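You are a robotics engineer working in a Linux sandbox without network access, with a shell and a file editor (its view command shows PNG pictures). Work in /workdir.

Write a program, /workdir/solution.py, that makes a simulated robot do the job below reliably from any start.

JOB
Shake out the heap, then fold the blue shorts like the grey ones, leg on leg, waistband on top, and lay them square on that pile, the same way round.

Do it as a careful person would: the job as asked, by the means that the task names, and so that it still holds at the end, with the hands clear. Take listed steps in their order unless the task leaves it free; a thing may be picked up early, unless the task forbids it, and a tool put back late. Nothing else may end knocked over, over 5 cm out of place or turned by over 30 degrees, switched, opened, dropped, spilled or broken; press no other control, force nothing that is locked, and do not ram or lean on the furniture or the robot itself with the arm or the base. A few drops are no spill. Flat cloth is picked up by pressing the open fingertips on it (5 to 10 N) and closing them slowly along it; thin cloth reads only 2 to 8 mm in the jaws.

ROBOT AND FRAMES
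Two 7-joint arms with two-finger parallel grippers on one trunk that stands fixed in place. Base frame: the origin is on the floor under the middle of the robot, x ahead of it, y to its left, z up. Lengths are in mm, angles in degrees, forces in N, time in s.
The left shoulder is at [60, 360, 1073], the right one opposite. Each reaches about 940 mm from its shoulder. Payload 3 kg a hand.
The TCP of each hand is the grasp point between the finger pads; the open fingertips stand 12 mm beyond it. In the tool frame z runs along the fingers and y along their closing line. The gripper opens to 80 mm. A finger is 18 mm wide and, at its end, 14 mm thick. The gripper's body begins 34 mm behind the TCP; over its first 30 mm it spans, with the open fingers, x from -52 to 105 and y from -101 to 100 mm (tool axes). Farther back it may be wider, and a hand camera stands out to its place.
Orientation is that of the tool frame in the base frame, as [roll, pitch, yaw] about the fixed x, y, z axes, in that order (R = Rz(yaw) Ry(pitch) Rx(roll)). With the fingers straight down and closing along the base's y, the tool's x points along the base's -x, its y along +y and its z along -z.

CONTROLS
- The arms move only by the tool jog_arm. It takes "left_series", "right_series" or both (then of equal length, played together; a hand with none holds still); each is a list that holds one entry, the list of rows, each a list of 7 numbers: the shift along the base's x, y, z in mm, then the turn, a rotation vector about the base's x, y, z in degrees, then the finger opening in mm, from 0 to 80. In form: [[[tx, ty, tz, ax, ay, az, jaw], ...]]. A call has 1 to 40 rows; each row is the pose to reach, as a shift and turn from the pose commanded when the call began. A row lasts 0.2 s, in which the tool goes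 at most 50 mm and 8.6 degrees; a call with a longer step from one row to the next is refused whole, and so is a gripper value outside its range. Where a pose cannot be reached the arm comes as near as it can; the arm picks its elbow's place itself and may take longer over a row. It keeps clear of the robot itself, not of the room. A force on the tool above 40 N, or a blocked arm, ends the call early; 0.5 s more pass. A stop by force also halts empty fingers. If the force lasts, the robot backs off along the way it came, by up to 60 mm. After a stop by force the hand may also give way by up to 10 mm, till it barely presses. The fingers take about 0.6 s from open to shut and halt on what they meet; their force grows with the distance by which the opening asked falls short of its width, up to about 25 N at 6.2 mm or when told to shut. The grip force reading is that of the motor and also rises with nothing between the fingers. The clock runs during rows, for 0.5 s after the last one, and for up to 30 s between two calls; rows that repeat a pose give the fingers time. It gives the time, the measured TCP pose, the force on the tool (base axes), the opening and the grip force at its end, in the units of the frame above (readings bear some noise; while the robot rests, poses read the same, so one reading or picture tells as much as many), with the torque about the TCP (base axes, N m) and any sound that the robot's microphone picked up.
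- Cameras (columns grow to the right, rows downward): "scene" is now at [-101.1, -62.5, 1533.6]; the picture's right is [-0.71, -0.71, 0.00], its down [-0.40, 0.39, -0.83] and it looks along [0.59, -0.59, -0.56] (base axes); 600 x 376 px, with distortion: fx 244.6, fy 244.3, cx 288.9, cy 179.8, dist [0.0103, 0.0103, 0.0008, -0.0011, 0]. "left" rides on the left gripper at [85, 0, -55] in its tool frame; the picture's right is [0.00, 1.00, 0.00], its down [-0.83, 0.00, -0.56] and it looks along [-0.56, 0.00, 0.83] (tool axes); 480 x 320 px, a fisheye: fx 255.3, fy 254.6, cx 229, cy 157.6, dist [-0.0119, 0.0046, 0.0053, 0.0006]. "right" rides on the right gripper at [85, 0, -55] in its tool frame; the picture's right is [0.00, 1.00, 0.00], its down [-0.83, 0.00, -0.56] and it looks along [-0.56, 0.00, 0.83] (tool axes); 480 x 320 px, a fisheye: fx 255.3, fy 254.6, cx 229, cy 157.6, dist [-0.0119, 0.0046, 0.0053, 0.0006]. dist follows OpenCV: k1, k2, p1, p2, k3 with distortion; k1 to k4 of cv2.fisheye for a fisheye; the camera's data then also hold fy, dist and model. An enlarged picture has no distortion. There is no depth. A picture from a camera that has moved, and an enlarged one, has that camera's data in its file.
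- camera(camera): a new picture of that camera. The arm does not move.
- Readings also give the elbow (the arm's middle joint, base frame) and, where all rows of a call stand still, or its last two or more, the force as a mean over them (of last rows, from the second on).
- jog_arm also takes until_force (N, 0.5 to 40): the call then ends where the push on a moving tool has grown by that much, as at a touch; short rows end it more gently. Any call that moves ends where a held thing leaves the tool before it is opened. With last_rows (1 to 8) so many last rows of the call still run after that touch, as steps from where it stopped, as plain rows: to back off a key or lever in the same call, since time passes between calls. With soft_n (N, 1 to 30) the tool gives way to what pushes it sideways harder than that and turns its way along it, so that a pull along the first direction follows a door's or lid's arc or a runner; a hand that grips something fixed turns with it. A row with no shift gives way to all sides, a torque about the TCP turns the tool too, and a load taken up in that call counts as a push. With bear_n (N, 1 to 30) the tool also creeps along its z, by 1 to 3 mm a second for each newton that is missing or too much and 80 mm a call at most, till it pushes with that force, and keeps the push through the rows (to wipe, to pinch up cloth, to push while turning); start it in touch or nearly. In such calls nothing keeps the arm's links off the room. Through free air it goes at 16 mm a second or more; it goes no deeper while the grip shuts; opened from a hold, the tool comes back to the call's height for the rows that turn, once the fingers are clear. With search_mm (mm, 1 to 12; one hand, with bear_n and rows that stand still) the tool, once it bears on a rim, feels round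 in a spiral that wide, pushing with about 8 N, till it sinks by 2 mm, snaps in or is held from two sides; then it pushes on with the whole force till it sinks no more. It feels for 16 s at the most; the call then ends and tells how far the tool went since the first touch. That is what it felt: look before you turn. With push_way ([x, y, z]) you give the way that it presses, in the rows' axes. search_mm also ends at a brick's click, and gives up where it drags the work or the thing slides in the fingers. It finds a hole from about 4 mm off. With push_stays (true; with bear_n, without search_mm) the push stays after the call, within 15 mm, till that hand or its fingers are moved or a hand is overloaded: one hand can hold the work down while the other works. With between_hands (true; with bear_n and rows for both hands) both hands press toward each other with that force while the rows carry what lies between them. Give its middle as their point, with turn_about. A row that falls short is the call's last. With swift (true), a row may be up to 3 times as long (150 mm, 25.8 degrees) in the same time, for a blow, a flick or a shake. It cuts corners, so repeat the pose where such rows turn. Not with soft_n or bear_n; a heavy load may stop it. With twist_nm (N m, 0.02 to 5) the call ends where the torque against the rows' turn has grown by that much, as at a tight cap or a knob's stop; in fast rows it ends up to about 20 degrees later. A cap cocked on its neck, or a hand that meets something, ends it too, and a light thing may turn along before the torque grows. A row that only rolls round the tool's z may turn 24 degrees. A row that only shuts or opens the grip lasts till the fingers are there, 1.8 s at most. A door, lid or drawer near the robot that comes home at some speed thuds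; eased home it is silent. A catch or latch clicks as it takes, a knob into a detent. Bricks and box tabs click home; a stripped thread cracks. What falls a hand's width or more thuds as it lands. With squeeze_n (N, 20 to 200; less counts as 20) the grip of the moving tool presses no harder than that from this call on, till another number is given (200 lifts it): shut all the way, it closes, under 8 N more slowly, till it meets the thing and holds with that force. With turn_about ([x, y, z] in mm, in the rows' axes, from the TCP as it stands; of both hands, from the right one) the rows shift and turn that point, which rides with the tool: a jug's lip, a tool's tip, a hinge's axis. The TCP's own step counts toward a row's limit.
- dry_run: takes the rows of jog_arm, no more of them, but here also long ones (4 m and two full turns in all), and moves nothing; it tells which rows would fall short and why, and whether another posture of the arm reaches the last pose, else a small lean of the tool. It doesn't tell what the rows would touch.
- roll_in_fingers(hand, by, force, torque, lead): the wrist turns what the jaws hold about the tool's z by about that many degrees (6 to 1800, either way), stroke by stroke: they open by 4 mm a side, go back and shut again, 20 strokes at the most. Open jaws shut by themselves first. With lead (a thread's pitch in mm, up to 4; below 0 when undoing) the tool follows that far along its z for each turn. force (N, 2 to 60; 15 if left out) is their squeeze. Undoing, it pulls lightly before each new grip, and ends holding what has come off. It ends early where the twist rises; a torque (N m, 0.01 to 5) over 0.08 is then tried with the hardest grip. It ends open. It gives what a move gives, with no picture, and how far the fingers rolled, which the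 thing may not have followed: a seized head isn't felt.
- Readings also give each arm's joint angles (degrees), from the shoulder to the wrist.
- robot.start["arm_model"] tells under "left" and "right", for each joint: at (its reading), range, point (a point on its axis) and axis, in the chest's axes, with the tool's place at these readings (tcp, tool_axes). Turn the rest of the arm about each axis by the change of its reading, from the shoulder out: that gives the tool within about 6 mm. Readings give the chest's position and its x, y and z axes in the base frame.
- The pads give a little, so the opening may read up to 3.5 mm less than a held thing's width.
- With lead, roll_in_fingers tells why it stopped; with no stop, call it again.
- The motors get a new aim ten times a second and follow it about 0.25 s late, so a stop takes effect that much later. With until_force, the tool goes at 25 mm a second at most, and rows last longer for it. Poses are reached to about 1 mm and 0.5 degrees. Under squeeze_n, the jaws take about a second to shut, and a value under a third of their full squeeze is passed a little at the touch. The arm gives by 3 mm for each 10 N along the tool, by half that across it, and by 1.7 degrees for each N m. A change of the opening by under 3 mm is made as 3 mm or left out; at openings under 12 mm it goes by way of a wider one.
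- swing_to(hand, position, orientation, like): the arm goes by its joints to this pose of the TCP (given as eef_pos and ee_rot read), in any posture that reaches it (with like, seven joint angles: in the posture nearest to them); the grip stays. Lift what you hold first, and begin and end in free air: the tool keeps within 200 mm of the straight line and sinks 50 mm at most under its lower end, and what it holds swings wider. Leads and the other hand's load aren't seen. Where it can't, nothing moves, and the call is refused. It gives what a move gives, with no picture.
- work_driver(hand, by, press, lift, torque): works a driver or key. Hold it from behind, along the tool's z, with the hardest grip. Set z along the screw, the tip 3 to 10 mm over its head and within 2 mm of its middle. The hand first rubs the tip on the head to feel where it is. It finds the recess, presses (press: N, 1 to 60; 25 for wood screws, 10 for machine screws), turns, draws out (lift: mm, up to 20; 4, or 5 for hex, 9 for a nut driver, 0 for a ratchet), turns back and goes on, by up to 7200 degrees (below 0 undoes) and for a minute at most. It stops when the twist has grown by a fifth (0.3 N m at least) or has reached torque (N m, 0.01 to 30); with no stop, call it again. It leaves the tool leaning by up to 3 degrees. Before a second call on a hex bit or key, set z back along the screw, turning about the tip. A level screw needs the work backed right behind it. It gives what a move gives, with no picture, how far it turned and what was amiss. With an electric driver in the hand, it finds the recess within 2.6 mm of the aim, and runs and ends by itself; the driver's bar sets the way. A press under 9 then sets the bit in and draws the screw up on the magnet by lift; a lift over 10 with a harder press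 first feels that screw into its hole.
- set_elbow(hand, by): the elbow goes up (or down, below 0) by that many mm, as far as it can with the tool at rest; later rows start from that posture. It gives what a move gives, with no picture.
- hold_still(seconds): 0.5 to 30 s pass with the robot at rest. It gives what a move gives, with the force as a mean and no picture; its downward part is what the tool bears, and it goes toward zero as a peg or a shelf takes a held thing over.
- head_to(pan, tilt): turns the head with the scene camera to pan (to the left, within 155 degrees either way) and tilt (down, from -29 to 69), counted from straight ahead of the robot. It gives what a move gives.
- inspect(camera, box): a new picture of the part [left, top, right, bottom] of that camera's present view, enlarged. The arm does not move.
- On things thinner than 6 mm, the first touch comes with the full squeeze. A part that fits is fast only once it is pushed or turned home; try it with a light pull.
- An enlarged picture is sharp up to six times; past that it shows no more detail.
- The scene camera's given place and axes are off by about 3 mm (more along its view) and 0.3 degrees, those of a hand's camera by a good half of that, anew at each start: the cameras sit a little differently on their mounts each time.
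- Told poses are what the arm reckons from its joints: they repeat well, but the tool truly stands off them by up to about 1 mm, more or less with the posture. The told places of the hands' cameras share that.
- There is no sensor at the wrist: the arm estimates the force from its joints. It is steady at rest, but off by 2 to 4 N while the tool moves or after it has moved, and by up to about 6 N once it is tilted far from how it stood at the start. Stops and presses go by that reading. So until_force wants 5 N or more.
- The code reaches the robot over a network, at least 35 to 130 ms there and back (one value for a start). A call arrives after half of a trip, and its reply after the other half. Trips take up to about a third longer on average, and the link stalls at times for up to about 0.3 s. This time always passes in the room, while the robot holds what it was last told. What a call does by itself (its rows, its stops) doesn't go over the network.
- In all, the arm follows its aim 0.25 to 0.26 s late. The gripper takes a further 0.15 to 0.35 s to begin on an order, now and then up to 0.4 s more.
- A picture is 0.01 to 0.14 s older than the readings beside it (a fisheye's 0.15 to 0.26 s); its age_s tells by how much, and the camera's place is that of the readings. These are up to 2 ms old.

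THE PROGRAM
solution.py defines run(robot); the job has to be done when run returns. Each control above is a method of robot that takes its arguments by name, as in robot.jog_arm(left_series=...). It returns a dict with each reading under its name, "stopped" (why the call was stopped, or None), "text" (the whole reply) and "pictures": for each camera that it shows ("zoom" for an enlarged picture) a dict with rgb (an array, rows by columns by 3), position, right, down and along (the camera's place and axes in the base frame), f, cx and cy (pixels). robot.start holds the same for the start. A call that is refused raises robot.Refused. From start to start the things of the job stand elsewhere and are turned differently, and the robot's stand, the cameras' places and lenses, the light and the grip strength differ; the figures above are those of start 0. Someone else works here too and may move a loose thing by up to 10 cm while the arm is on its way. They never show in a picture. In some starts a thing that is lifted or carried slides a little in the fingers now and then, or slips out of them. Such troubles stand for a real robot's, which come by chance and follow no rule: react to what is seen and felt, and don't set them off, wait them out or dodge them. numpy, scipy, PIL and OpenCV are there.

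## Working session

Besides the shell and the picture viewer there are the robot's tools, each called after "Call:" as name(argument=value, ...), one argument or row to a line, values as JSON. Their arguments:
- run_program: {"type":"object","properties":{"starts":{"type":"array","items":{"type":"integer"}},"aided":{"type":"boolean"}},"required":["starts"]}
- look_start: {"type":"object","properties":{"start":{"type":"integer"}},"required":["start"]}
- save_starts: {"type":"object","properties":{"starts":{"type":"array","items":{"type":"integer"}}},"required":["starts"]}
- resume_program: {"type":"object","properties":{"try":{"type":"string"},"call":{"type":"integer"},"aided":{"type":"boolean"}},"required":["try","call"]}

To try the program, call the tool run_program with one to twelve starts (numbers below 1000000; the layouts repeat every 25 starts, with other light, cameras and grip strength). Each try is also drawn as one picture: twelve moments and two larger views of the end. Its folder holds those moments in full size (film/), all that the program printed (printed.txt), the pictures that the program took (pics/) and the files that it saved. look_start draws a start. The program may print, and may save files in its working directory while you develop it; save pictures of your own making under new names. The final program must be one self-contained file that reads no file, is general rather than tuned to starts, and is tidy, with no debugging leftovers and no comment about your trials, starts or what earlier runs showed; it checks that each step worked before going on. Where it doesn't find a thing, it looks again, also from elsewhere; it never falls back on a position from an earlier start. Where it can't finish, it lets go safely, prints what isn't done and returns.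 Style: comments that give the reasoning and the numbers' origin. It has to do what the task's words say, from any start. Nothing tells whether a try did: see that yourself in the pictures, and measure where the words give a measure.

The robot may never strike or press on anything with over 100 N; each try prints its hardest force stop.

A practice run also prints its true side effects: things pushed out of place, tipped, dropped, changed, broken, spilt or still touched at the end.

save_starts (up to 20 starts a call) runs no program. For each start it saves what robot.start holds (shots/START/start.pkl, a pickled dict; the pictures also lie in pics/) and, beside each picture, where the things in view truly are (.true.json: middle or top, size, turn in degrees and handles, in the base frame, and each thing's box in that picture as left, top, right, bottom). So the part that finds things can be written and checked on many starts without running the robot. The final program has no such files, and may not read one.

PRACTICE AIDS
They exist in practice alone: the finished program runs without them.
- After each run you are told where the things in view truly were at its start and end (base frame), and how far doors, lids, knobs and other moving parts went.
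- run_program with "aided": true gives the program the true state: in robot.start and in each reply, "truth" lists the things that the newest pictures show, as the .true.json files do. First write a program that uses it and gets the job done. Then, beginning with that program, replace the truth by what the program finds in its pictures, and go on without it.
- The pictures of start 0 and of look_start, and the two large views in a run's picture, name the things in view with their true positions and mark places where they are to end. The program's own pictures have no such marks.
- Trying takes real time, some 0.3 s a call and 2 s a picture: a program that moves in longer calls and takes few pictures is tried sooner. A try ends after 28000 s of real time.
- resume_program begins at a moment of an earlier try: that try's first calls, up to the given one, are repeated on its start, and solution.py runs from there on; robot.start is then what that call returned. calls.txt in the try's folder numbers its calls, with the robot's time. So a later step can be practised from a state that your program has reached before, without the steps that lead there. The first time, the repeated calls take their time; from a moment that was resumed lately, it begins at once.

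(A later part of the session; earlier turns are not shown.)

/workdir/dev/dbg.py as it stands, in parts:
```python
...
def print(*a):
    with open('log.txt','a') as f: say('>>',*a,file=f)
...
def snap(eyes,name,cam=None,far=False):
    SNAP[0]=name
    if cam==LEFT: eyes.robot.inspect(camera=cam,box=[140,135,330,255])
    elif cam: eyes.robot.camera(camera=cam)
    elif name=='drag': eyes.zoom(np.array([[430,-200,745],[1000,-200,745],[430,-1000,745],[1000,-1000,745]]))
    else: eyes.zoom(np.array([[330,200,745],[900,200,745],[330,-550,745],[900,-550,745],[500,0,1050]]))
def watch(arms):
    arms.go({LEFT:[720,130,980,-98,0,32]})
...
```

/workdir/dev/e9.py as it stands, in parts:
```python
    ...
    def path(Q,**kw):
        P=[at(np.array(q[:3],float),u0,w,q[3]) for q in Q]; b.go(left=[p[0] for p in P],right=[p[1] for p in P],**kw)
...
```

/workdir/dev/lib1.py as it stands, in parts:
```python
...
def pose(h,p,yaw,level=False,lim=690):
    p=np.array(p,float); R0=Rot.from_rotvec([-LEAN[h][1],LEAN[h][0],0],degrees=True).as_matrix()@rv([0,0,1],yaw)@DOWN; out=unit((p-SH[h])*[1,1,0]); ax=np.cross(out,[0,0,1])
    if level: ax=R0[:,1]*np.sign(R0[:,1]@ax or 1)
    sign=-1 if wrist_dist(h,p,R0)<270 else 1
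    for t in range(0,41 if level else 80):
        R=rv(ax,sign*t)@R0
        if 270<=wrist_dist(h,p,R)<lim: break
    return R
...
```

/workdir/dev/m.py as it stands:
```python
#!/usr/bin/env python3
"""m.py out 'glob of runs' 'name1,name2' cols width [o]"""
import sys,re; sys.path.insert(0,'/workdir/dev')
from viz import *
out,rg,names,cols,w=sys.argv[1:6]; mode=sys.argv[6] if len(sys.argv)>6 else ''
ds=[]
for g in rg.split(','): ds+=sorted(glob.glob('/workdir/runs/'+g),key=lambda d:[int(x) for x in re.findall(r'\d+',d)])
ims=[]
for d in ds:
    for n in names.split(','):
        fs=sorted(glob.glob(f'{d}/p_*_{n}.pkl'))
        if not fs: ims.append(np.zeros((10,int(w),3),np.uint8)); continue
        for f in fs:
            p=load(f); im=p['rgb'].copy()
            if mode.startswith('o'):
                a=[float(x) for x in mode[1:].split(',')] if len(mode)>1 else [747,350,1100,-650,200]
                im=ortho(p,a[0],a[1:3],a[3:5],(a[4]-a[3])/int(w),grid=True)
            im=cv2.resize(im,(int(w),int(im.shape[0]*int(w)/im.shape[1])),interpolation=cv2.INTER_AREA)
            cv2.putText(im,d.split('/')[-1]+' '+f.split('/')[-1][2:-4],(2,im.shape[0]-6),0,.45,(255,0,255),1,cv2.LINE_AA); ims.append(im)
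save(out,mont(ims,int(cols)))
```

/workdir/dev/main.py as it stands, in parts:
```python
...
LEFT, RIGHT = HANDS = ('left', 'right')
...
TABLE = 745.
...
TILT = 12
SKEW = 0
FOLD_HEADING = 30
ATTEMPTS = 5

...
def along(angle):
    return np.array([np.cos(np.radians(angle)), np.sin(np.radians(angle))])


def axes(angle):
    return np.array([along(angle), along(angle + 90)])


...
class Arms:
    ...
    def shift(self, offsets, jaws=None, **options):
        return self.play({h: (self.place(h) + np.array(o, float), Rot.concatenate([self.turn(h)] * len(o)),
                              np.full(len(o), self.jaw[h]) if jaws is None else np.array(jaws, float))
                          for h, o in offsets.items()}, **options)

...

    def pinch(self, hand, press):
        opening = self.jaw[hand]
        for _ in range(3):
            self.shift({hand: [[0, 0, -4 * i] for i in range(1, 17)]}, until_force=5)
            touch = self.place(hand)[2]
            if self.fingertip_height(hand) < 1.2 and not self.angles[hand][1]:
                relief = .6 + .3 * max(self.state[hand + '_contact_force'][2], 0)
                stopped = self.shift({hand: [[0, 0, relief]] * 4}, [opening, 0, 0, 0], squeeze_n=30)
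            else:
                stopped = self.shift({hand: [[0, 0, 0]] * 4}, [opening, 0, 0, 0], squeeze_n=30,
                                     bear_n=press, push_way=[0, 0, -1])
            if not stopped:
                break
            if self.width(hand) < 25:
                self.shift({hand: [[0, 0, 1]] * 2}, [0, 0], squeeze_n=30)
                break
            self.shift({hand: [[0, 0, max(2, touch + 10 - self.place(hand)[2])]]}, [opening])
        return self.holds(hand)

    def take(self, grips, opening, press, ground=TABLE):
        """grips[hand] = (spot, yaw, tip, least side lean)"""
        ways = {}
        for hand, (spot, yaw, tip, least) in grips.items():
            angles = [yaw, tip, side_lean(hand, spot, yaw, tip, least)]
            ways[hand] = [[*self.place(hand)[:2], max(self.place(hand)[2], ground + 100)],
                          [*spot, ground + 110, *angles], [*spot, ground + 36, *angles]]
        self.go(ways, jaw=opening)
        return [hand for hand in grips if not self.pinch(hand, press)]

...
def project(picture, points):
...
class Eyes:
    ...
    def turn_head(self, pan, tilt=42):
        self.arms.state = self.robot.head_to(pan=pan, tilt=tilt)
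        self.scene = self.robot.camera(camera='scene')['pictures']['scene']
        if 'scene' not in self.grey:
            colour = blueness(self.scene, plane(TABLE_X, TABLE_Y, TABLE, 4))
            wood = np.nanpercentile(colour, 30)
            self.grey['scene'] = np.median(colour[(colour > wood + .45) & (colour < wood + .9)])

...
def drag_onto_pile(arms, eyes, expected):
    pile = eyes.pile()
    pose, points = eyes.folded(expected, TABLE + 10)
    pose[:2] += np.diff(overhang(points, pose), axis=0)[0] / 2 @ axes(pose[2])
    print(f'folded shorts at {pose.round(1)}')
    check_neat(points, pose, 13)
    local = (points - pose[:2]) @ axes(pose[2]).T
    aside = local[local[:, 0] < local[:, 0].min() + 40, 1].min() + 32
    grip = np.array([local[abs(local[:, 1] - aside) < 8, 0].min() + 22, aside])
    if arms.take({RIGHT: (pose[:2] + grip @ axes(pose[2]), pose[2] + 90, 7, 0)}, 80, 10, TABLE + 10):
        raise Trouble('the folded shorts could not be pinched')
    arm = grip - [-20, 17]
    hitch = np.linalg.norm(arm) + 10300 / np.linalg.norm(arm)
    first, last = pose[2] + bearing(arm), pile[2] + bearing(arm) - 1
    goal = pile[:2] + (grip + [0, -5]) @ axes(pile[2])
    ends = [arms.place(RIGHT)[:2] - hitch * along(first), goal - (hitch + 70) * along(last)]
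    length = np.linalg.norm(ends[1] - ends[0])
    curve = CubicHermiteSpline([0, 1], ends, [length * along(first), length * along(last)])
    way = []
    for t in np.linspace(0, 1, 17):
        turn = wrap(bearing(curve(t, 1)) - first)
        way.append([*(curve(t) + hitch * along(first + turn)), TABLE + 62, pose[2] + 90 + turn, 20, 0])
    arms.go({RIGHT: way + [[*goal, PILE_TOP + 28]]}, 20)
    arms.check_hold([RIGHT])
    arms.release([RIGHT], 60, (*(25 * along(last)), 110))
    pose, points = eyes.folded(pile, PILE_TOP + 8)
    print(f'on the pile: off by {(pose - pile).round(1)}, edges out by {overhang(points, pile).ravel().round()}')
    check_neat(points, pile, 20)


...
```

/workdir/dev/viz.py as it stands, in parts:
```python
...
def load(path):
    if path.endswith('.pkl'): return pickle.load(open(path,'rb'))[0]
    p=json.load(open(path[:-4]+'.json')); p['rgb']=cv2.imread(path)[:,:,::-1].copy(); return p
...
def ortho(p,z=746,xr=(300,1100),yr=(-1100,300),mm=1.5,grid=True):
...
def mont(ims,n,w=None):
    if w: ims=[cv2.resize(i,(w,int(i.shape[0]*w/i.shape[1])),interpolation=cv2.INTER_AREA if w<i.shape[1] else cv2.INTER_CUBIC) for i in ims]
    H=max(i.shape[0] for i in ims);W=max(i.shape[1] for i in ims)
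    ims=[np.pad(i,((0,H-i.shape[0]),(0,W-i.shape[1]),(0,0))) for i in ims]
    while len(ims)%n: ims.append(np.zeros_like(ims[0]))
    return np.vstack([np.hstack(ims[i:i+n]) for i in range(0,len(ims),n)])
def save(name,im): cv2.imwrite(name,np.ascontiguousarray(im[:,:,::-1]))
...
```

View /workdir/v1.png

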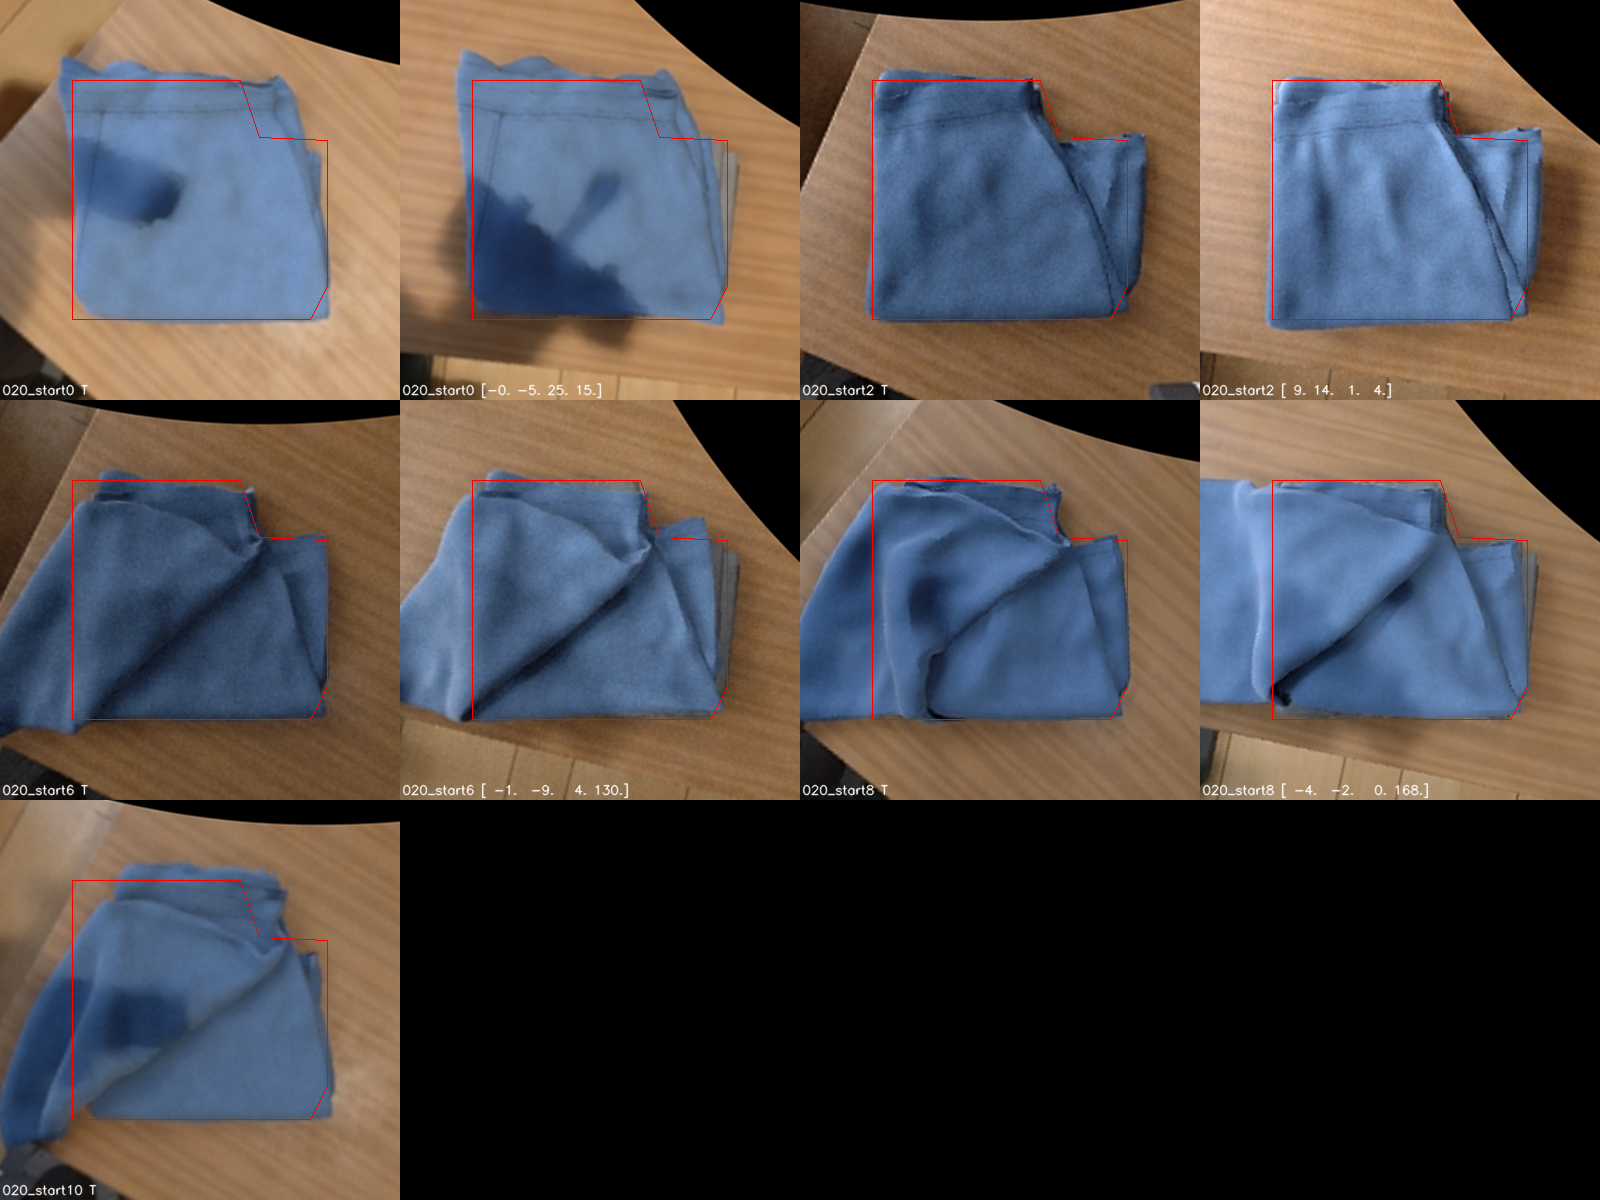

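```bash
cd /workdir; for d in 020_start2 020_start0 020_start6 021_start13 021_start15 021_start21; do echo == $d; grep -E "drag_onto_pile|folded shorts|pile at" runs/$d/log.txt | cut -c1-130; done; ls runs/021_start13 runs/021_start13/film
```

```text
== 020_start2
82 208.3 drag_onto_pile pile r:[574, -709, 1101] F[0, 0, -1] w80.1 
>> pile at [ 626.3 -786.8    7.8], contrast 0.66
84 212.2 drag_onto_pile folded r:[594, -128, 1100] F[0, 1, -1] w80.1 
>> folded shorts at [ 652.9 -107.3   23.3], edges out by [ 2. 19.  9.  5.] (near, right, far, left)
87 218.3 drag_onto_pile take r:[601, -253, 791] F[0, 0, 0] w80.1 
88 220.6 drag_onto_pile pinch r:[601, -252, 764] F[-1, 1, 1] w80.1 9 (right hand): the force on the tool changed by as much as 
89 224.4 drag_onto_pile pinch r:[602, -252, 765] F[0, 0, 11] w8.6 
90 229.6 drag_onto_pile go r:[720, -608, 797] F[-1, 2, 1] w7.8 
93 232.5 drag_onto_pile go r:[677, -764, 804] F[0, 1, 1] w7.8 
96 235.9 drag_onto_pile go r:[538, -913, 804] F[0, 4, -1] w7.8 
98 237.5 drag_onto_pile release r:[537, -914, 805] F[0, 1, -1] w59.5 
99 239.1 drag_onto_pile release r:[526, -936, 915] F[0, 4, -2] w59.5 
100 241.5 drag_onto_pile folded r:[582, -753, 1100] F[-1, 0, -2] w79.6 Jr[-84, 9, 48, 114, -12, 36, -172] 
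== 020_start0
82 207.4 drag_onto_pile pile r:[574, -709, 1100] F[-1, 3, 1] w80.0 
>> pile at [ 622.3 -710.     6.1], contrast 0.61
84 211.3 drag_onto_pile folded r:[615, -145, 1100] F[-1, 1, 2] w80.0 
>> folded shorts at [ 658.5 -113.6   41.4], edges out by [ 1. -1. 21. 13.] (near, right, far, left)
87 217.2 drag_onto_pile take r:[648, -267, 791] F[-1, 2, 0] w80.0 
88 219.6 drag_onto_pile pinch r:[648, -267, 764] F[-2, 1, 3] w80.0 9 (right hand): the force on the tool changed by as much as 
89 222.4 drag_onto_pile pinch r:[649, -267, 762] F[-1, 1, 11] w7.5 
90 227.1 drag_onto_pile go r:[733, -573, 799] F[-1, 3, 2] w4.8 
93 229.9 drag_onto_pile go r:[671, -706, 804] F[0, 4, 2] w4.6 
96 233.1 drag_onto_pile go r:[525, -829, 804] F[2, 4, 0] w4.6 
98 234.8 drag_onto_pile release r:[525, -829, 804] F[0, 2, 1] w59.5 
99 236.4 drag_onto_pile release r:[513, -851, 915] F[1, 2, -1] w59.5 
100 238.8 drag_onto_pile folded r:[576, -680, 1099] F[-1, 3, 1] w79.5 
== 020_start6
89 228.0 drag_onto_pile pile r:[574, -709, 1100] F[-1, 4, 1] w79.8 Jr[27, 2, -62, 121, 3, 34, -182] 
>> pile at [ 602.6 -779.6   13.9], contrast 0.65
91 232.0 drag_onto_pile folded r:[594, -127, 1100] F[-2, -2, 1] w79.8 
>> folded shorts at [ 650.9 -100.4   26.9], edges out by [ 18.  -1.   7. 116.] (near, right, far, left)
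94 238.2 drag_onto_pile take r:[604, -242, 791] F[-1, 2, 1] w79.8 
95 240.6 drag_onto_pile pinch r:[604, -242, 763] F[-2, 2, 1] w79.8 9 (right hand): the force on the tool changed by as much as 
96 243.7 drag_onto_pile pinch r:[605, -242, 760] F[0, -2, 11] w8.2 
97 248.9 drag_onto_pile go r:[677, -594, 814] F[-3, 2, -1] w6.6 
100 251.9 drag_onto_pile go r:[638, -748, 817] F[0, 3, 1] w6.7 
103 255.3 drag_onto_pile go r:[525, -907, 805] F[-2, 3, 0] w6.7 
105 256.8 drag_onto_pile release r:[525, -907, 805] F[-1, 2, 1] w60.4 
106 258.4 drag_onto_pile release r:[515, -930, 915] F[-2, 1, 2] w60.4 
107 260.6 drag_onto_pile folded r:[560, -746, 1099] F[-2, 1, 0] w80.0 
== 021_start13
88 204.8 drag_onto_pile pile r:[574, -709, 1100] F[1, 1, -2] w79.6 
90 206.7 drag_onto_pile pile r:[579, -809, 1101] F[0, 2, 0] w79.6 
>> pile at [ 623.1 -846.3   -3.1], contrast 0.60
92 211.2 drag_onto_pile folded r:[601, -134, 1100] F[0, 1, 0] w79.6 
>> folded shorts at [ 648.6 -103.6   24.6]
94 214.9 drag_onto_pile take r:[600, -239, 791] F[0, 0, 0] w79.6 
95 217.3 drag_onto_pile pinch r:[600, -239, 764] F[-1, 0, 0] w79.6 9 (right hand): the force on the tool changed by as much as 
96 220.9 drag_onto_pile pinch r:[602, -239, 766] F[0, 2, 12] w10.0 
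97 229.3 drag_onto_pile go r:[660, -862, 802] F[2, 3, 0] w8.6 
98 232.1 drag_onto_pile go r:[518, -948, 804] F[3, 2, 1] w8.4 
99 233.4 drag_onto_pile release r:[517, -949, 804] F[-1, 1, 0] w60.0 
100 235.0 drag_onto_pile release r:[502, -968, 914] F[0, 0, -1] w60.0 
101 237.6 drag_onto_pile folded r:[581, -811, 1100] F[0, 0, -1] w80.0 
== 021_start15
95 224.8 drag_onto_pile pile r:[574, -710, 1101] F[0, -1, 0] w80.0 
>> pile at [ 601.2 -785.2    1.9], contrast 0.63
97 228.7 drag_onto_pile folded r:[600, -133, 1100] F[-1, -1, 0] w80.0 
>> folded shorts at [ 657.4 -107.6   29.9]
99 232.5 drag_onto_pile take r:[611, -250, 791] F[-2, -1, 0] w80.0 
100 234.8 drag_onto_pile pinch r:[611, -250, 764] F[-2, 0, 0] w80.0 9 (right hand): the force on the tool changed by as much as 
101 238.3 drag_onto_pile pinch r:[612, -249, 766] F[0, 2, 11] w11.9 
102 246.7 drag_onto_pile go r:[545, -836, 801] F[0, 0, 0] w10.4 
103 248.5 drag_onto_pile go r:[494, -894, 804] F[0, 1, 0] w10.4 
104 250.1 drag_onto_pile release r:[493, -895, 804] F[0, -1, 0] w59.7 
105 251.7 drag_onto_pile release r:[478, -915, 914] F[-1, -1, -1] w59.7 
106 254.0 drag_onto_pile folded r:[558, -751, 1100] F[0, -1, 0] w79.8 
== 021_start21
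95 223.5 drag_onto_pile pile r:[574, -709, 1100] F[0, 1, -1] w80.0 
>> pile at [ 630.4 -687.1    1.7], contrast 0.54
97 227.4 drag_onto_pile folded r:[601, -134, 1101] F[-2, 0, 0] w80.0 
>> folded shorts at [ 662.9 -108.6   26.3]
99 231.2 drag_onto_pile take r:[614, -247, 791] F[0, 2, 0] w80.0 
100 233.6 drag_onto_pile pinch r:[614, -246, 763] F[-1, 2, -1] w80.0 9 (right hand): the force on the tool changed by as much as 
101 236.9 drag_onto_pile pinch r:[615, -246, 763] F[-1, 1, 10] w8.7 
102 245.3 drag_onto_pile go r:[538, -781, 800] F[1, 4, 0] w7.4 
103 246.5 drag_onto_pile go r:[528, -797, 805] F[0, 3, 0] w7.4 
104 247.9 drag_onto_pile release r:[528, -797, 805] F[0, 3, 0] w60.1 
105 249.4 drag_onto_pile release r:[514, -818, 915] F[-1, 3, -1] w60.1 
106 252.0 drag_onto_pile folded r:[582, -660, 1100] F[0, 2, -1] w80.0 Jr[-80, -4, 50, 125, 5, 33, -184] 
runs/021_start13:
calls.txt
film
film.png
log.txt
p_01_run.pkl
p_02_takeheap.pkl
p_03_takeheapR.pkl
p_04_hangandtrail.pkl
p_05_taketip.pkl
p_06_hangandtrail.pkl
p_07_taketip.pkl
p_08_holdbyhems.pkl
p_09_takefarcorners.pkl
p_10_foldlegonleg.pkl
p_11_uncoverband.pkl
p_12_takefoldedband.pkl
p_13_foldacross.pkl
p_14_dragontopileR.pkl
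p_15_dragontopileR.pkl
p_16_dragontopileR.pkl
p_17_dragontopileR.pkl
pics
printed.txt
solution.py

runs/021_start13/film:
00_0s.png
01_16s.png
02_33s.png
03_51s.png
04_72s.png
05_90s.png
06_107s.png
07_123s.png
08_149s.png
09_177s.png
10_200s.png
11_238s.png
```

```bash
cd /workdir; sed -n 84,92p runs/021_start13/calls.txt | cut -c1-150; cp dev/main.py dev/main21.py
cat > dev/r22.py <<'E'
def variant(k): return {}
def gate(tag,m,t): pass
_go=Arms.go
def _run(robot):
    arms=Arms(robot); eyes=Eyes(robot,arms); eyes.turn_head(-15)
    take=arms.take
    def take2(*a,**k):
        r=take(*a,**k); watch(arms); snap(eyes,'pinched'); snap(eyes,'pinched',LEFT); return r
    arms.take=take2
    try: drag_onto_pile(arms,eyes,np.array([650,-104,28.]))
    except Trouble as t: print('trouble',t)
E
cat dev/main.py dev/dbg.py dev/r22.py > solution.py
```

```text
84 194.2 s jog_arm
85 196.1 s jog_arm
86 197.6 s jog_arm
87 200.4 s jog_arm
88 204.8 s jog_arm
89 204.8 s camera
90 206.7 s jog_arm
91 206.7 s camera
92 211.2 s jog_arm
```

Call:
resume_program(
  try="021_start13",
  call=87,
  aided=true,
)

```text
start 13: the program ran to its end; ended at 241 s after 20 calls; force stops 0; side effects: none; picture: runs/022_start13/film.png
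truly, at the start (base frame, mm): blue shorts middle [632.0, -355.0, 778.0], its own corners (two of the hem, then the upper outer ends) [[583.0, -344.0, 746.0], [589.0, -461.0, 746.0], [697.0, -476.0, 748.0], [724.0, -326.0, 748.0]], the middle of its top edge [652.0, -431.0, 746.0], 18% lying open
truly, at the end (base frame, mm): blue shorts middle [619.0, -844.0, 788.0], its own corners (two of the hem, then the upper outer ends) [[701.0, -972.0, 806.0], [697.0, -959.0, 779.0], [736.0, -947.0, 792.0], [756.0, -911.0, 788.0]], the middle of its top edge [781.0, -774.0, 784.0], 28% lying open; folded grey shorts middle [625.0, -860.0, 769.0], turned -92.0 degrees; folded grey shorts middle [619.0, -865.0, 753.0], turned -95.0 degrees
t 241.3 ['on the pile: off by [ 6.1 -1.5 -1.5], edges out by [-4. -2. 15.  0.']
```

```bash
cd /workdir; cat runs/022_start13/log.txt | cut -c1-150; python3 - <<'E'
import sys; sys.path.insert(0,'dev')
from viz import *
d='runs/022_start13/'
a=load(glob.glob(d+'p_*pinched.pkl')[0]); b=load(glob.glob(d+'p_*pinchedL.pkl')[0]); c=load(sorted(glob.glob(d+'p_*dragontopileR.pkl'))[-2]); e=load(sorted(glob.glob(d+'p_*dragontopileR.pkl'))[-1])
ims=[ortho(p,757,(450,900),(-350,100),.8,grid=True) for p in (c,a,b)]
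save('v1.png',mont(ims,3))
E
```

```text
>> variant 18 {}
1 201.5 _run turn_head l:[480, 280, 1000] F[0, 2, 1] w80.0 r:[776, -78, 863] F[0, 1, -2] w49.6 
2   PIC 1 run ([[772, -161, 765], [747, -163, 746], [799, -100, 767], [779, -70, 754]], 'neck', [732.0, 59.0, 764.0], 'open', 0.28, 'top', 789.0)
3 206.1 drag_onto_pile pile r:[574, -709, 1100] F[0, 1, 0] w79.6 
4   PIC 2 dragontopileR ([[772, -161, 765], [747, -163, 746], [799, -100, 767], [779, -70, 754]], 'neck', [732.0, 59.0, 764.0], 'open', 0.28, 'top', 7
5 208.0 drag_onto_pile pile r:[580, -808, 1101] F[-1, 0, 0] w79.6 
6   PIC 3 dragontopileR ([[772, -161, 765], [747, -163, 746], [799, -100, 767], [779, -70, 754]], 'neck', [732.0, 59.0, 764.0], 'open', 0.28, 'top', 7
>> pile at [ 622.5 -847.1   -3.1], contrast 0.59
7 212.5 drag_onto_pile folded r:[600, -126, 1100] F[0, -2, 0] w79.6 
8   PIC 4 dragontopileR ([[772, -161, 765], [747, -163, 746], [799, -100, 767], [779, -70, 754]], 'neck', [732.0, 59.0, 764.0], 'open', 0.28, 'top', 7
>> folded shorts at [ 648.5 -103.5   24.6]
>> edges out by [ 7. -8.  7. -8.] mm (near, right, far, left), 0 cm2 bare
9 216.2 take2 take r:[601, -240, 790] F[-1, 1, 0] w79.6 
10 218.5 take2 pinch r:[600, -239, 764] F[-1, 0, 2] w79.6 9 (right hand): the force on the tool changed by as much as 
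11 222.4 take2 pinch r:[602, -239, 766] F[0, -1, 11] w10.4 
12 224.8 watch go l:[720, 130, 980] F[0, 2, 1] w80.0 
13   PIC 5 pinched ([[767, -173, 764], [742, -173, 746], [788, -128, 767], [777, -90, 754]], 'neck', [736.0, 41.0, 763.0], 'open', 0.26, 'top', 791.0)
14   PIC 6 pinchedL ([[767, -173, 764], [742, -173, 746], [788, -128, 767], [777, -90, 754]], 'neck', [736.0, 41.0, 763.0], 'open', 0.26, 'top', 791.0
15 233.3 drag_onto_pile go r:[645, -868, 803] F[3, 2, 1] w8.8 
16 235.8 drag_onto_pile go r:[517, -949, 804] F[3, 2, 0] w8.6 
17 237.2 drag_onto_pile release r:[516, -950, 804] F[1, 1, -1] w60.2 
18 238.8 drag_onto_pile release r:[502, -970, 914] F[0, 0, -2] w60.2 
19 241.3 drag_onto_pile folded r:[581, -811, 1100] F[0, -2, 0] w80.0 
20   PIC 7 dragontopileR ([[701, -972, 806], [697, -959, 779], [736, -947, 792], [756, -911, 788]], 'neck', [781.0, -774.0, 784.0], 'open', 0.28, 'top
>> on the pile: off by [ 6.1 -1.5 -1.5], edges out by [-4. -2. 15.  0.]
>> edges out by [-4. -2. 15.  0.] mm (near, right, far, left), 5 cm2 bare
```

View /workdir/v1.png

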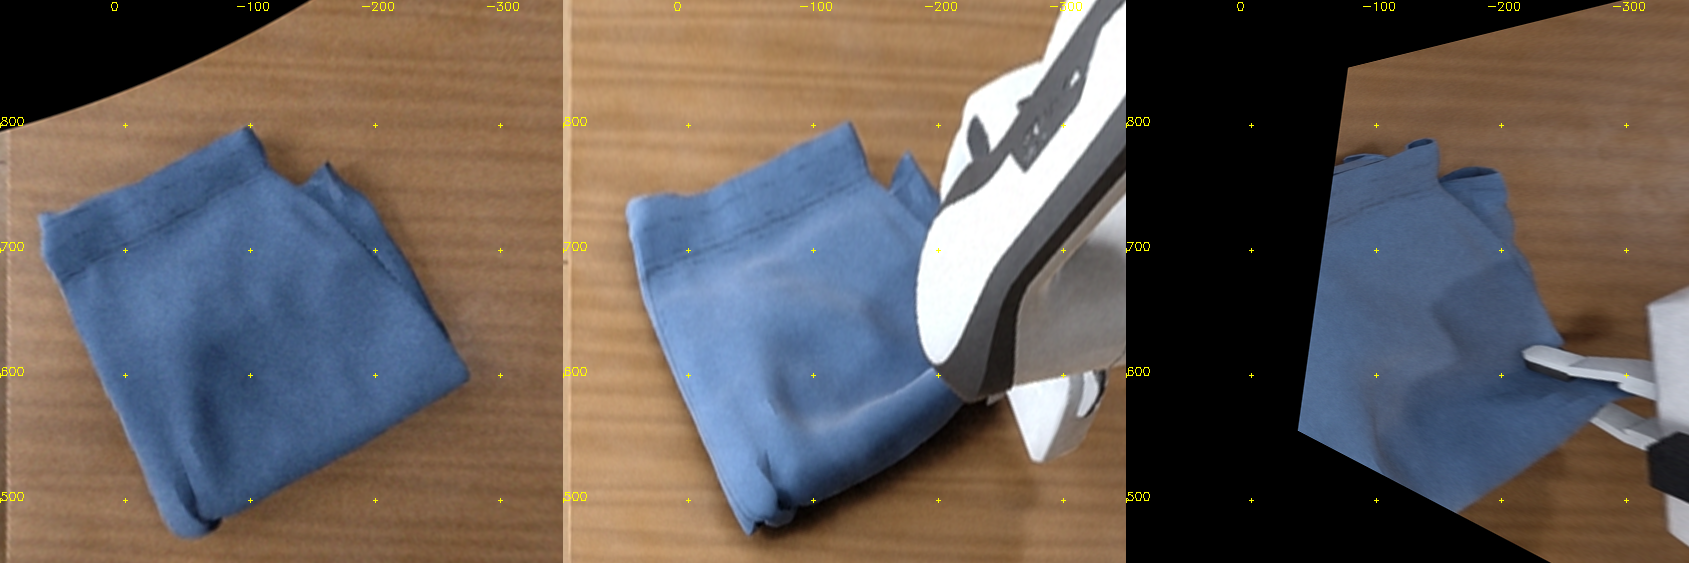

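```bash
cd /workdir; python3 - <<'E'
s=open('dev/main.py').read()
s=s.replace("""    def pinch(self, hand, press):
        opening = self.jaw[hand]
""","""    def pinch(self, hand, press, slide):
        opening = self.jaw[hand]
        closed = np.array([0, 1, 1, 1] if slide is None else [0, 0, .2, .4, .6, .8, 1, 1, 1])
        rows, jaws = np.outer(closed, [0, 0, 0] if slide is None else [*slide, 0]), opening * (1 - closed)
""")
s=s.replace("""self.shift({hand: [[0, 0, relief]] * 4}, [opening, 0, 0, 0], squeeze_n=30)""","""self.shift({hand: rows + [0, 0, relief]}, jaws, squeeze_n=30)""")
s=s.replace("""self.shift({hand: [[0, 0, 0]] * 4}, [opening, 0, 0, 0], squeeze_n=30,
                                     bear_n=press, push_way=[0, 0, -1])""","""self.shift({hand: rows}, jaws, squeeze_n=30, bear_n=press, push_way=[0, 0, -1])""")
s=s.replace("def take(self, grips, opening, press, ground=TABLE):","def take(self, grips, opening, press, ground=TABLE, slide=None):")
s=s.replace("self.pinch(hand, press)]","self.pinch(hand, press, slide)]")
s=s.replace("""    grip = np.array([local[abs(local[:, 1] - aside) < 8, 0].min() + 22, aside])
    if arms.take({RIGHT: (pose[:2] + grip @ axes(pose[2]), pose[2] + 90, 7, 0)}, 80, 10, TABLE + 10):""",
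"""    grip = np.array([local[abs(local[:, 1] - aside) < 8, 0].min() + BITE, aside])
    slide = SLIDE * along(pose[2])
    if arms.take({RIGHT: (pose[:2] + grip @ axes(pose[2]) - slide, pose[2] + 90, TIP, 0)}, OPENING, 10, TABLE + 10, slide):""")
s=s.replace("SKEW = 0\n","SKEW = 0\nBITE, SLIDE, OPENING, TIP = 28, 20, 50, 12\n")
open('dev/main.py','w').write(s)
s=open('dev/r22.py').read()
s=s.replace("def variant(k): return {}","def variant(k): return V")
open('dev/r22.py','w').write(s)
E
cat > dev/cmp.py <<'E'
import sys; sys.path.insert(0,'/workdir/dev')
from viz import *
for d in sys.argv[1:]:
    d=glob.glob('/workdir/runs/'+d+'*')[0]
    for f in sorted(glob.glob(d+'/p_*pinched.pkl')+sorted(glob.glob(d+'/p_*dragontopileR.pkl'))[-2:]):
        t=[x for x in pickle.load(open(f,'rb'))[1] if 'blue' in x['name']]
        if t: print(f[-24:],np.array(t[0]['own_corners']).astype(int).tolist(),t[0]['neck'])
    print(''.join(l[:140] for l in open(d+'/log.txt') if ' pinch ' in l or 'on the pile' in l or 'drag_onto_pile go' in l))
E
(cat dev/main.py dev/dbg.py dev/r22.py; echo "V={}") > solution.py
```

```text
(no output)
```

Call:
resume_program(
  try="021_start13",
  call=87,
  aided=true,
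)

```text
start 13: the program ran to its end; ended at 241 s after 20 calls; force stops 0; side effects: none; picture: runs/023_start13/film.png
truly, at the start (base frame, mm): blue shorts middle [632.0, -355.0, 778.0], its own corners (two of the hem, then the upper outer ends) [[583.0, -344.0, 746.0], [589.0, -461.0, 746.0], [697.0, -476.0, 748.0], [724.0, -326.0, 748.0]], the middle of its top edge [652.0, -431.0, 746.0], 18% lying open
truly, at the end (base frame, mm): blue shorts middle [627.0, -836.0, 788.0], its own corners (two of the hem, then the upper outer ends) [[719.0, -958.0, 805.0], [704.0, -950.0, 778.0], [764.0, -919.0, 791.0], [772.0, -883.0, 779.0]], the middle of its top edge [783.0, -745.0, 782.0], 28% lying open; folded grey shorts middle [625.0, -860.0, 769.0], turned -92.0 degrees; folded grey shorts middle [619.0, -865.0, 753.0], turned -95.0 degrees
t 240.5 ['on the pile: off by [13.  -4.4  1.3], edges out by [-7. -1. 15.  4.']
```

```bash
cd /workdir; python3 dev/cmp.py 023; python3 dev/fin.py v1.png '02[23]*' 4 400
```

```text
3/p_04_dragontopileR.pkl [[772, -161, 765], [747, -163, 746], [799, -100, 767], [779, -70, 754]] [732.0, 59.0, 764.0]
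start13/p_05_pinched.pkl [[774, -158, 765], [749, -161, 746], [798, -101, 766], [779, -71, 754]] [731.0, 59.0, 763.0]
3/p_07_dragontopileR.pkl [[719, -958, 805], [704, -950, 778], [764, -919, 791], [772, -883, 779]] [783.0, -745.0, 782.0]
10 218.4 take2 pinch r:[588, -244, 766] F[-1, 0, 2] w49.6 8 (right hand): the force on the tool changed by as much as 
11 221.3 take2 pinch r:[607, -236, 764] F[-2, -2, 9] w10.4 
15 232.2 drag_onto_pile go r:[646, -863, 804] F[1, 1, -1] w9.4 
16 234.7 drag_onto_pile go r:[522, -949, 804] F[1, 4, 0] w9.0 
>> on the pile: off by [13.  -4.4  1.3], edges out by [-7. -1. 15.  4.]
```

View /workdir/v1.png

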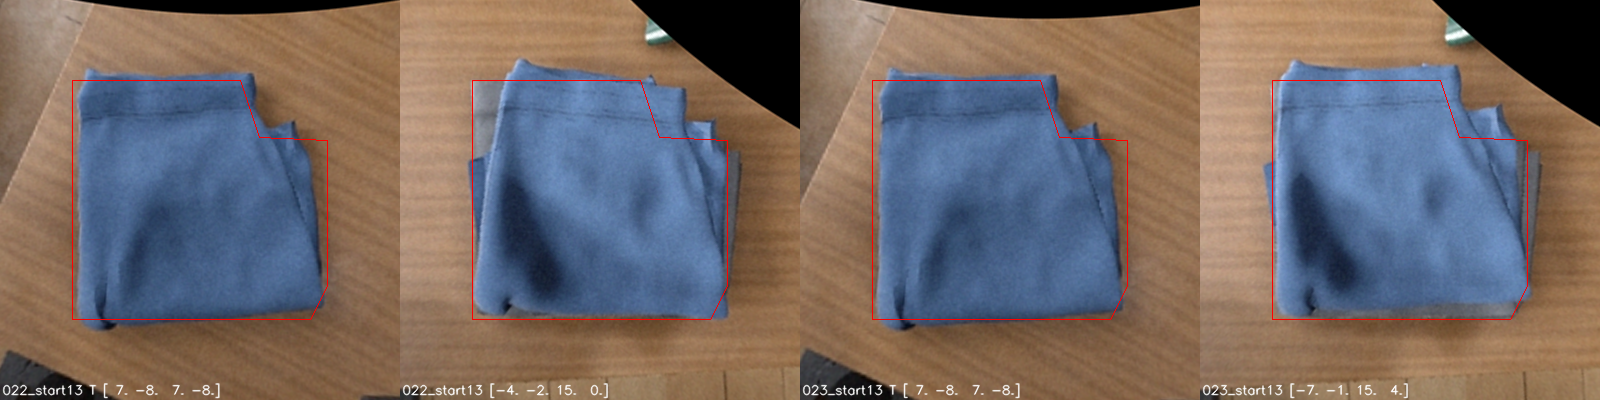

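```bash
cd /workdir; python3 dev/m.py v1.png '021_start1[359],021_start2[13]' foldlegonleg,uncoverband,takefoldedband,foldacross 4 400 o750,330,800,-420,200
```

```text
(no output)
```

View /workdir/v1.png

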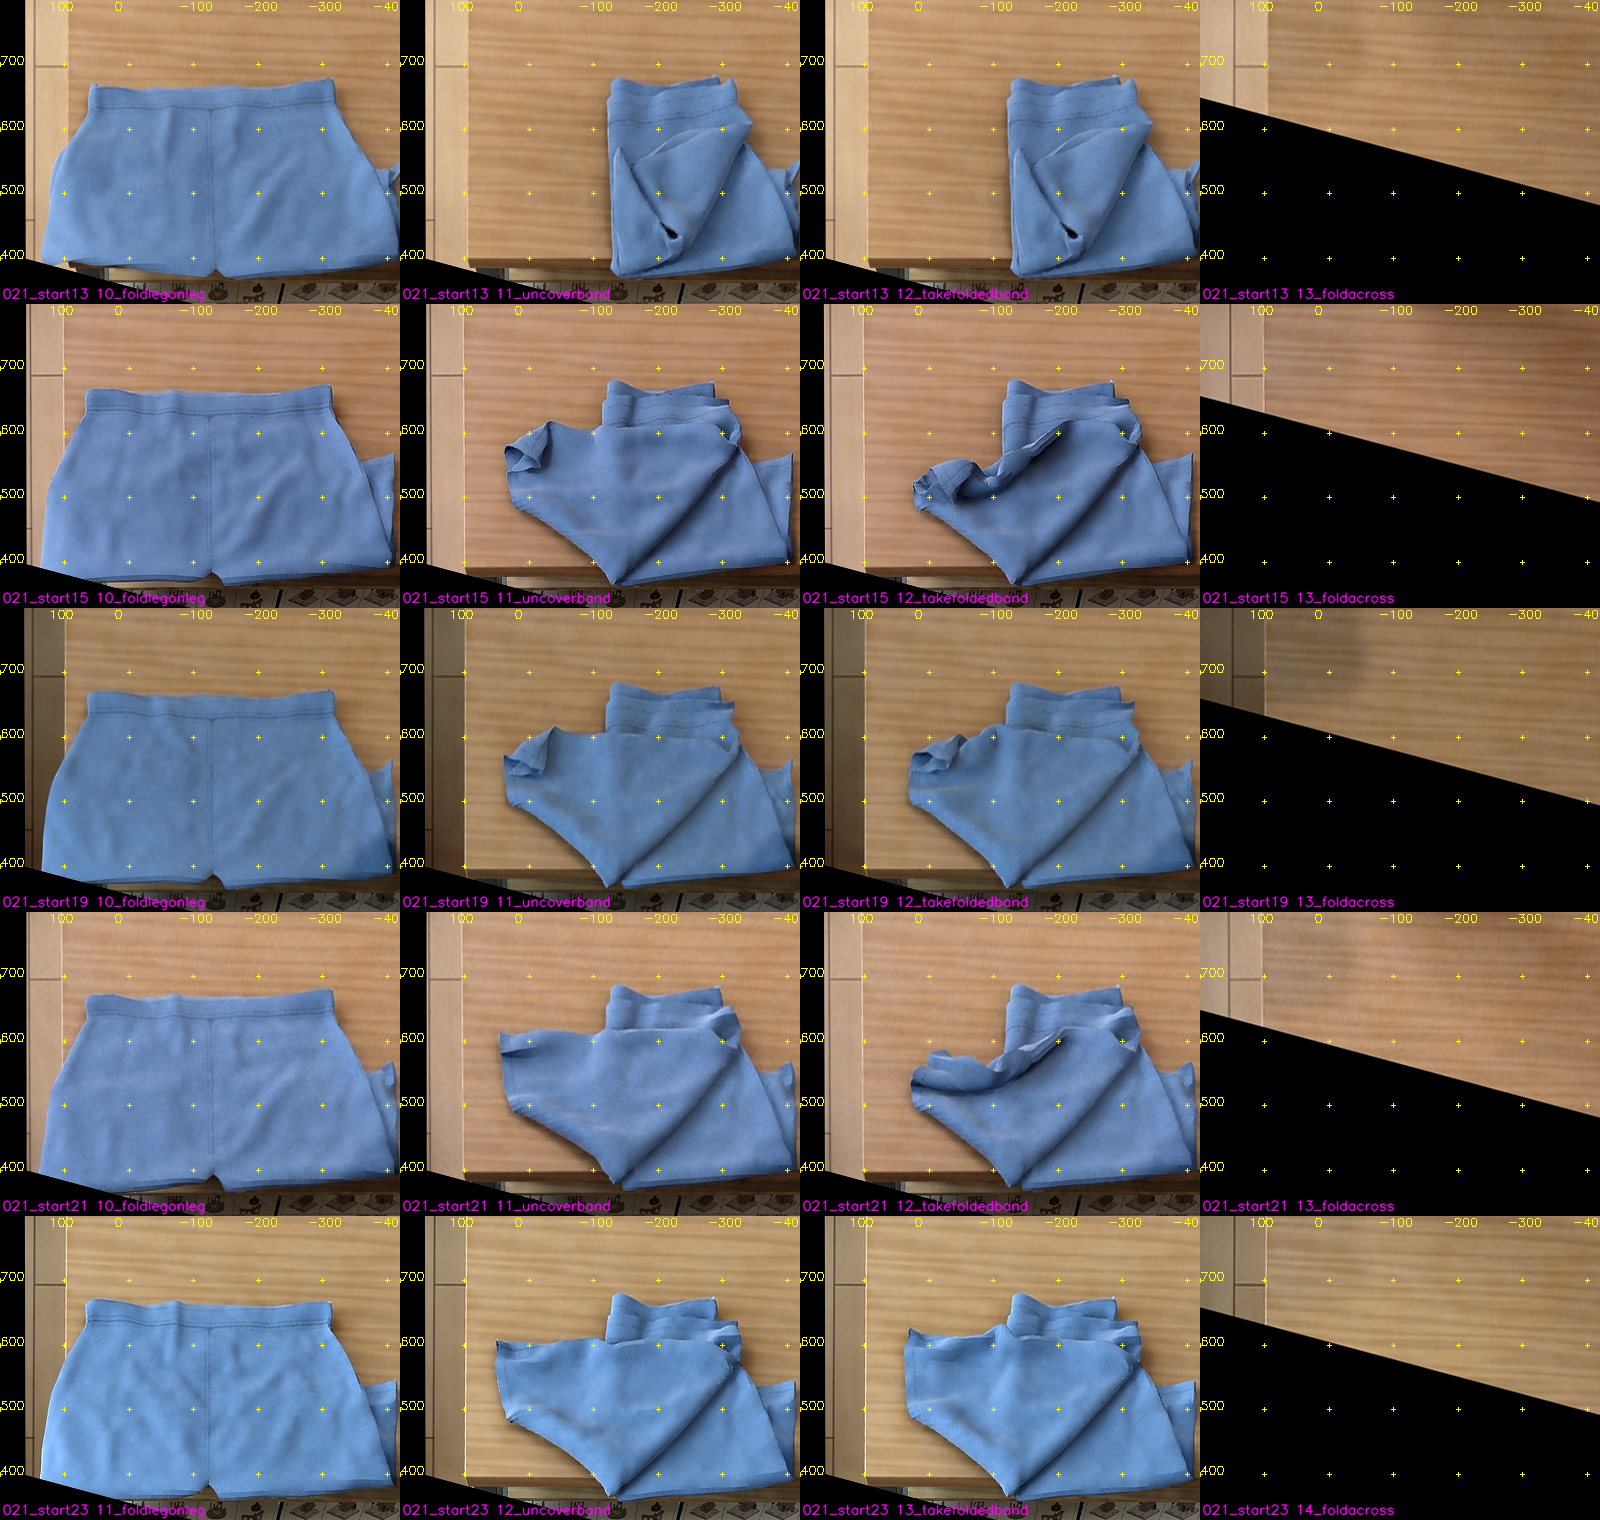

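```bash
cd /workdir; cat dev/piles.py | head -40; python3 - <<'E'
import pickle,glob
p,t,s=pickle.load(open('runs/023_start13/p_03_dragontopileR.pkl','rb'))
for x in t: print(x)
p,t,s=pickle.load(open('runs/023_start13/p_07_dragontopileR.pkl','rb'))
for x in t: print(x)
E
cat start0/pics/000_scene.json | head -40
```

```text
import sys,glob,pickle,re
for d in sorted(glob.glob('/workdir/runs/'+sys.argv[1]),key=lambda d:[int(x) for x in re.findall(r'\d+',d)]):
    last=None; o=[]
    for f in sorted(glob.glob(d+'/p_*.pkl')):
        t=[(x['centre'],x['yaw']) for x in pickle.load(open(f,'rb'))[1] or [] if 'grey' in x['name'] and x['centre'][2]>762]
        if t and t!=last: o.append((f.split('/')[-1][2:-4],t)); last=t
    print(d.split('/')[-1],o)
{'name': 'blue shorts', 'centre': [637.0, -99.0, 758.0], 'corners': [[799.0, -100.0, 767.0], [729.0, 67.0, 761.0], [475.0, -46.0, 757.0], [599.0, -274.0, 765.0]], 'top_z': 789.0, 'own_corners': [[772.0, -161.0, 765.0], [747.0, -163.0, 746.0], [799.0, -100.0, 767.0], [779.0, -70.0, 754.0]], 'lies_open': 0.28, 'neck': [732.0, 59.0, 764.0]}
{'name': 'folded grey shorts', 'centre': [625.0, -859.0, 769.0], 'size': [317.0, 278.0, 16.0], 'yaw': -92.0, 'tilt': 0, 'foot_top_z': [761.0, 777.0]}
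{'name': 'folded grey shorts', 'centre': [620.0, -865.0, 753.0], 'size': [317.0, 278.0, 16.0], 'yaw': -95.0, 'tilt': 0, 'foot_top_z': [745.0, 761.0]}
{'name': 'blue shorts', 'centre': [627.0, -836.0, 788.0], 'corners': [[764.0, -919.0, 791.0], [785.0, -736.0, 780.0], [512.0, -716.0, 792.0], [508.0, -979.0, 792.0]], 'top_z': 821.0, 'own_corners': [[719.0, -958.0, 805.0], [704.0, -950.0, 778.0], [764.0, -919.0, 791.0], [772.0, -883.0, 779.0]], 'lies_open': 0.28, 'neck': [783.0, -745.0, 782.0]}
{'name': 'folded grey shorts', 'centre': [625.0, -860.0, 769.0], 'size': [317.0, 278.0, 16.0], 'yaw': -92.0, 'tilt': 0, 'foot_top_z': [761.0, 777.0]}
{'name': 'folded grey shorts', 'centre': [619.0, -865.0, 753.0], 'size': [317.0, 278.0, 16.0], 'yaw': -95.0, 'tilt': 0, 'foot_top_z': [745.0, 761.0]}
{"position": [-101.1, -62.5, 1533.6], "right": [-0.7051, -0.7091, 0.0], "down": [-0.3954, 0.3932, -0.8301], "along": [0.5886, -0.5853, -0.5576], "f": 244.6, "cx": 288.9, "cy": 179.8, "fy": 244.3, "dist": [0.0103, 0.0103, 0.0008, -0.0011, 0], "model": "radial", "age_s": 0.094}
```

```bash
cd /workdir; python3 - <<'E'
import sys; sys.path.insert(0,'dev')
from viz import *
import main
ims=[]
for f in ['runs/023_start13/p_03_dragontopileR.pkl']+[sorted(glob.glob(f'runs/021_start{k}/p_*dragontopileR.pkl'))[-3] for k in (15,23)]+['runs/023_start13/p_07_dragontopileR.pkl']+[sorted(glob.glob(f'runs/021_start{k}/p_*dragontopileR.pkl'))[-1] for k in (15,23)]:
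    p,t,s=pickle.load(open(f,'rb')); g=[x for x in t if 'grey' in x['name']]
    if not g: continue
    im=cv2.resize(p['rgb'],None,fx=3,fy=3,interpolation=cv2.INTER_CUBIC)
    for x,col in zip(g,[(255,0,0),(0,255,0)]):
        c=np.array([[-1,-1],[1,-1],[1,1],[-1,1],[-1,-1]])*np.array(x['size'][:2])/2@main.axes(x['yaw'])+x['centre'][:2]
        pts=np.concatenate([np.linspace(a,b,10) for a,b in zip(c[:-1],c[1:])])
        uv=project(p,np.c_[pts,np.full(len(pts),x['foot_top_z'][1])])*3+1
        cv2.polylines(im,[uv.astype(np.int32)],False,col,1)
    c=(project(p,np.array([g[0]['centre']]))[0]*3).astype(int)
    ims.append(im[max(c[1]-260,0):c[1]+260,c[0]-265:c[0]+265])
save('v1.png',mont(ims,3))
E
```

```text
(no output)
```

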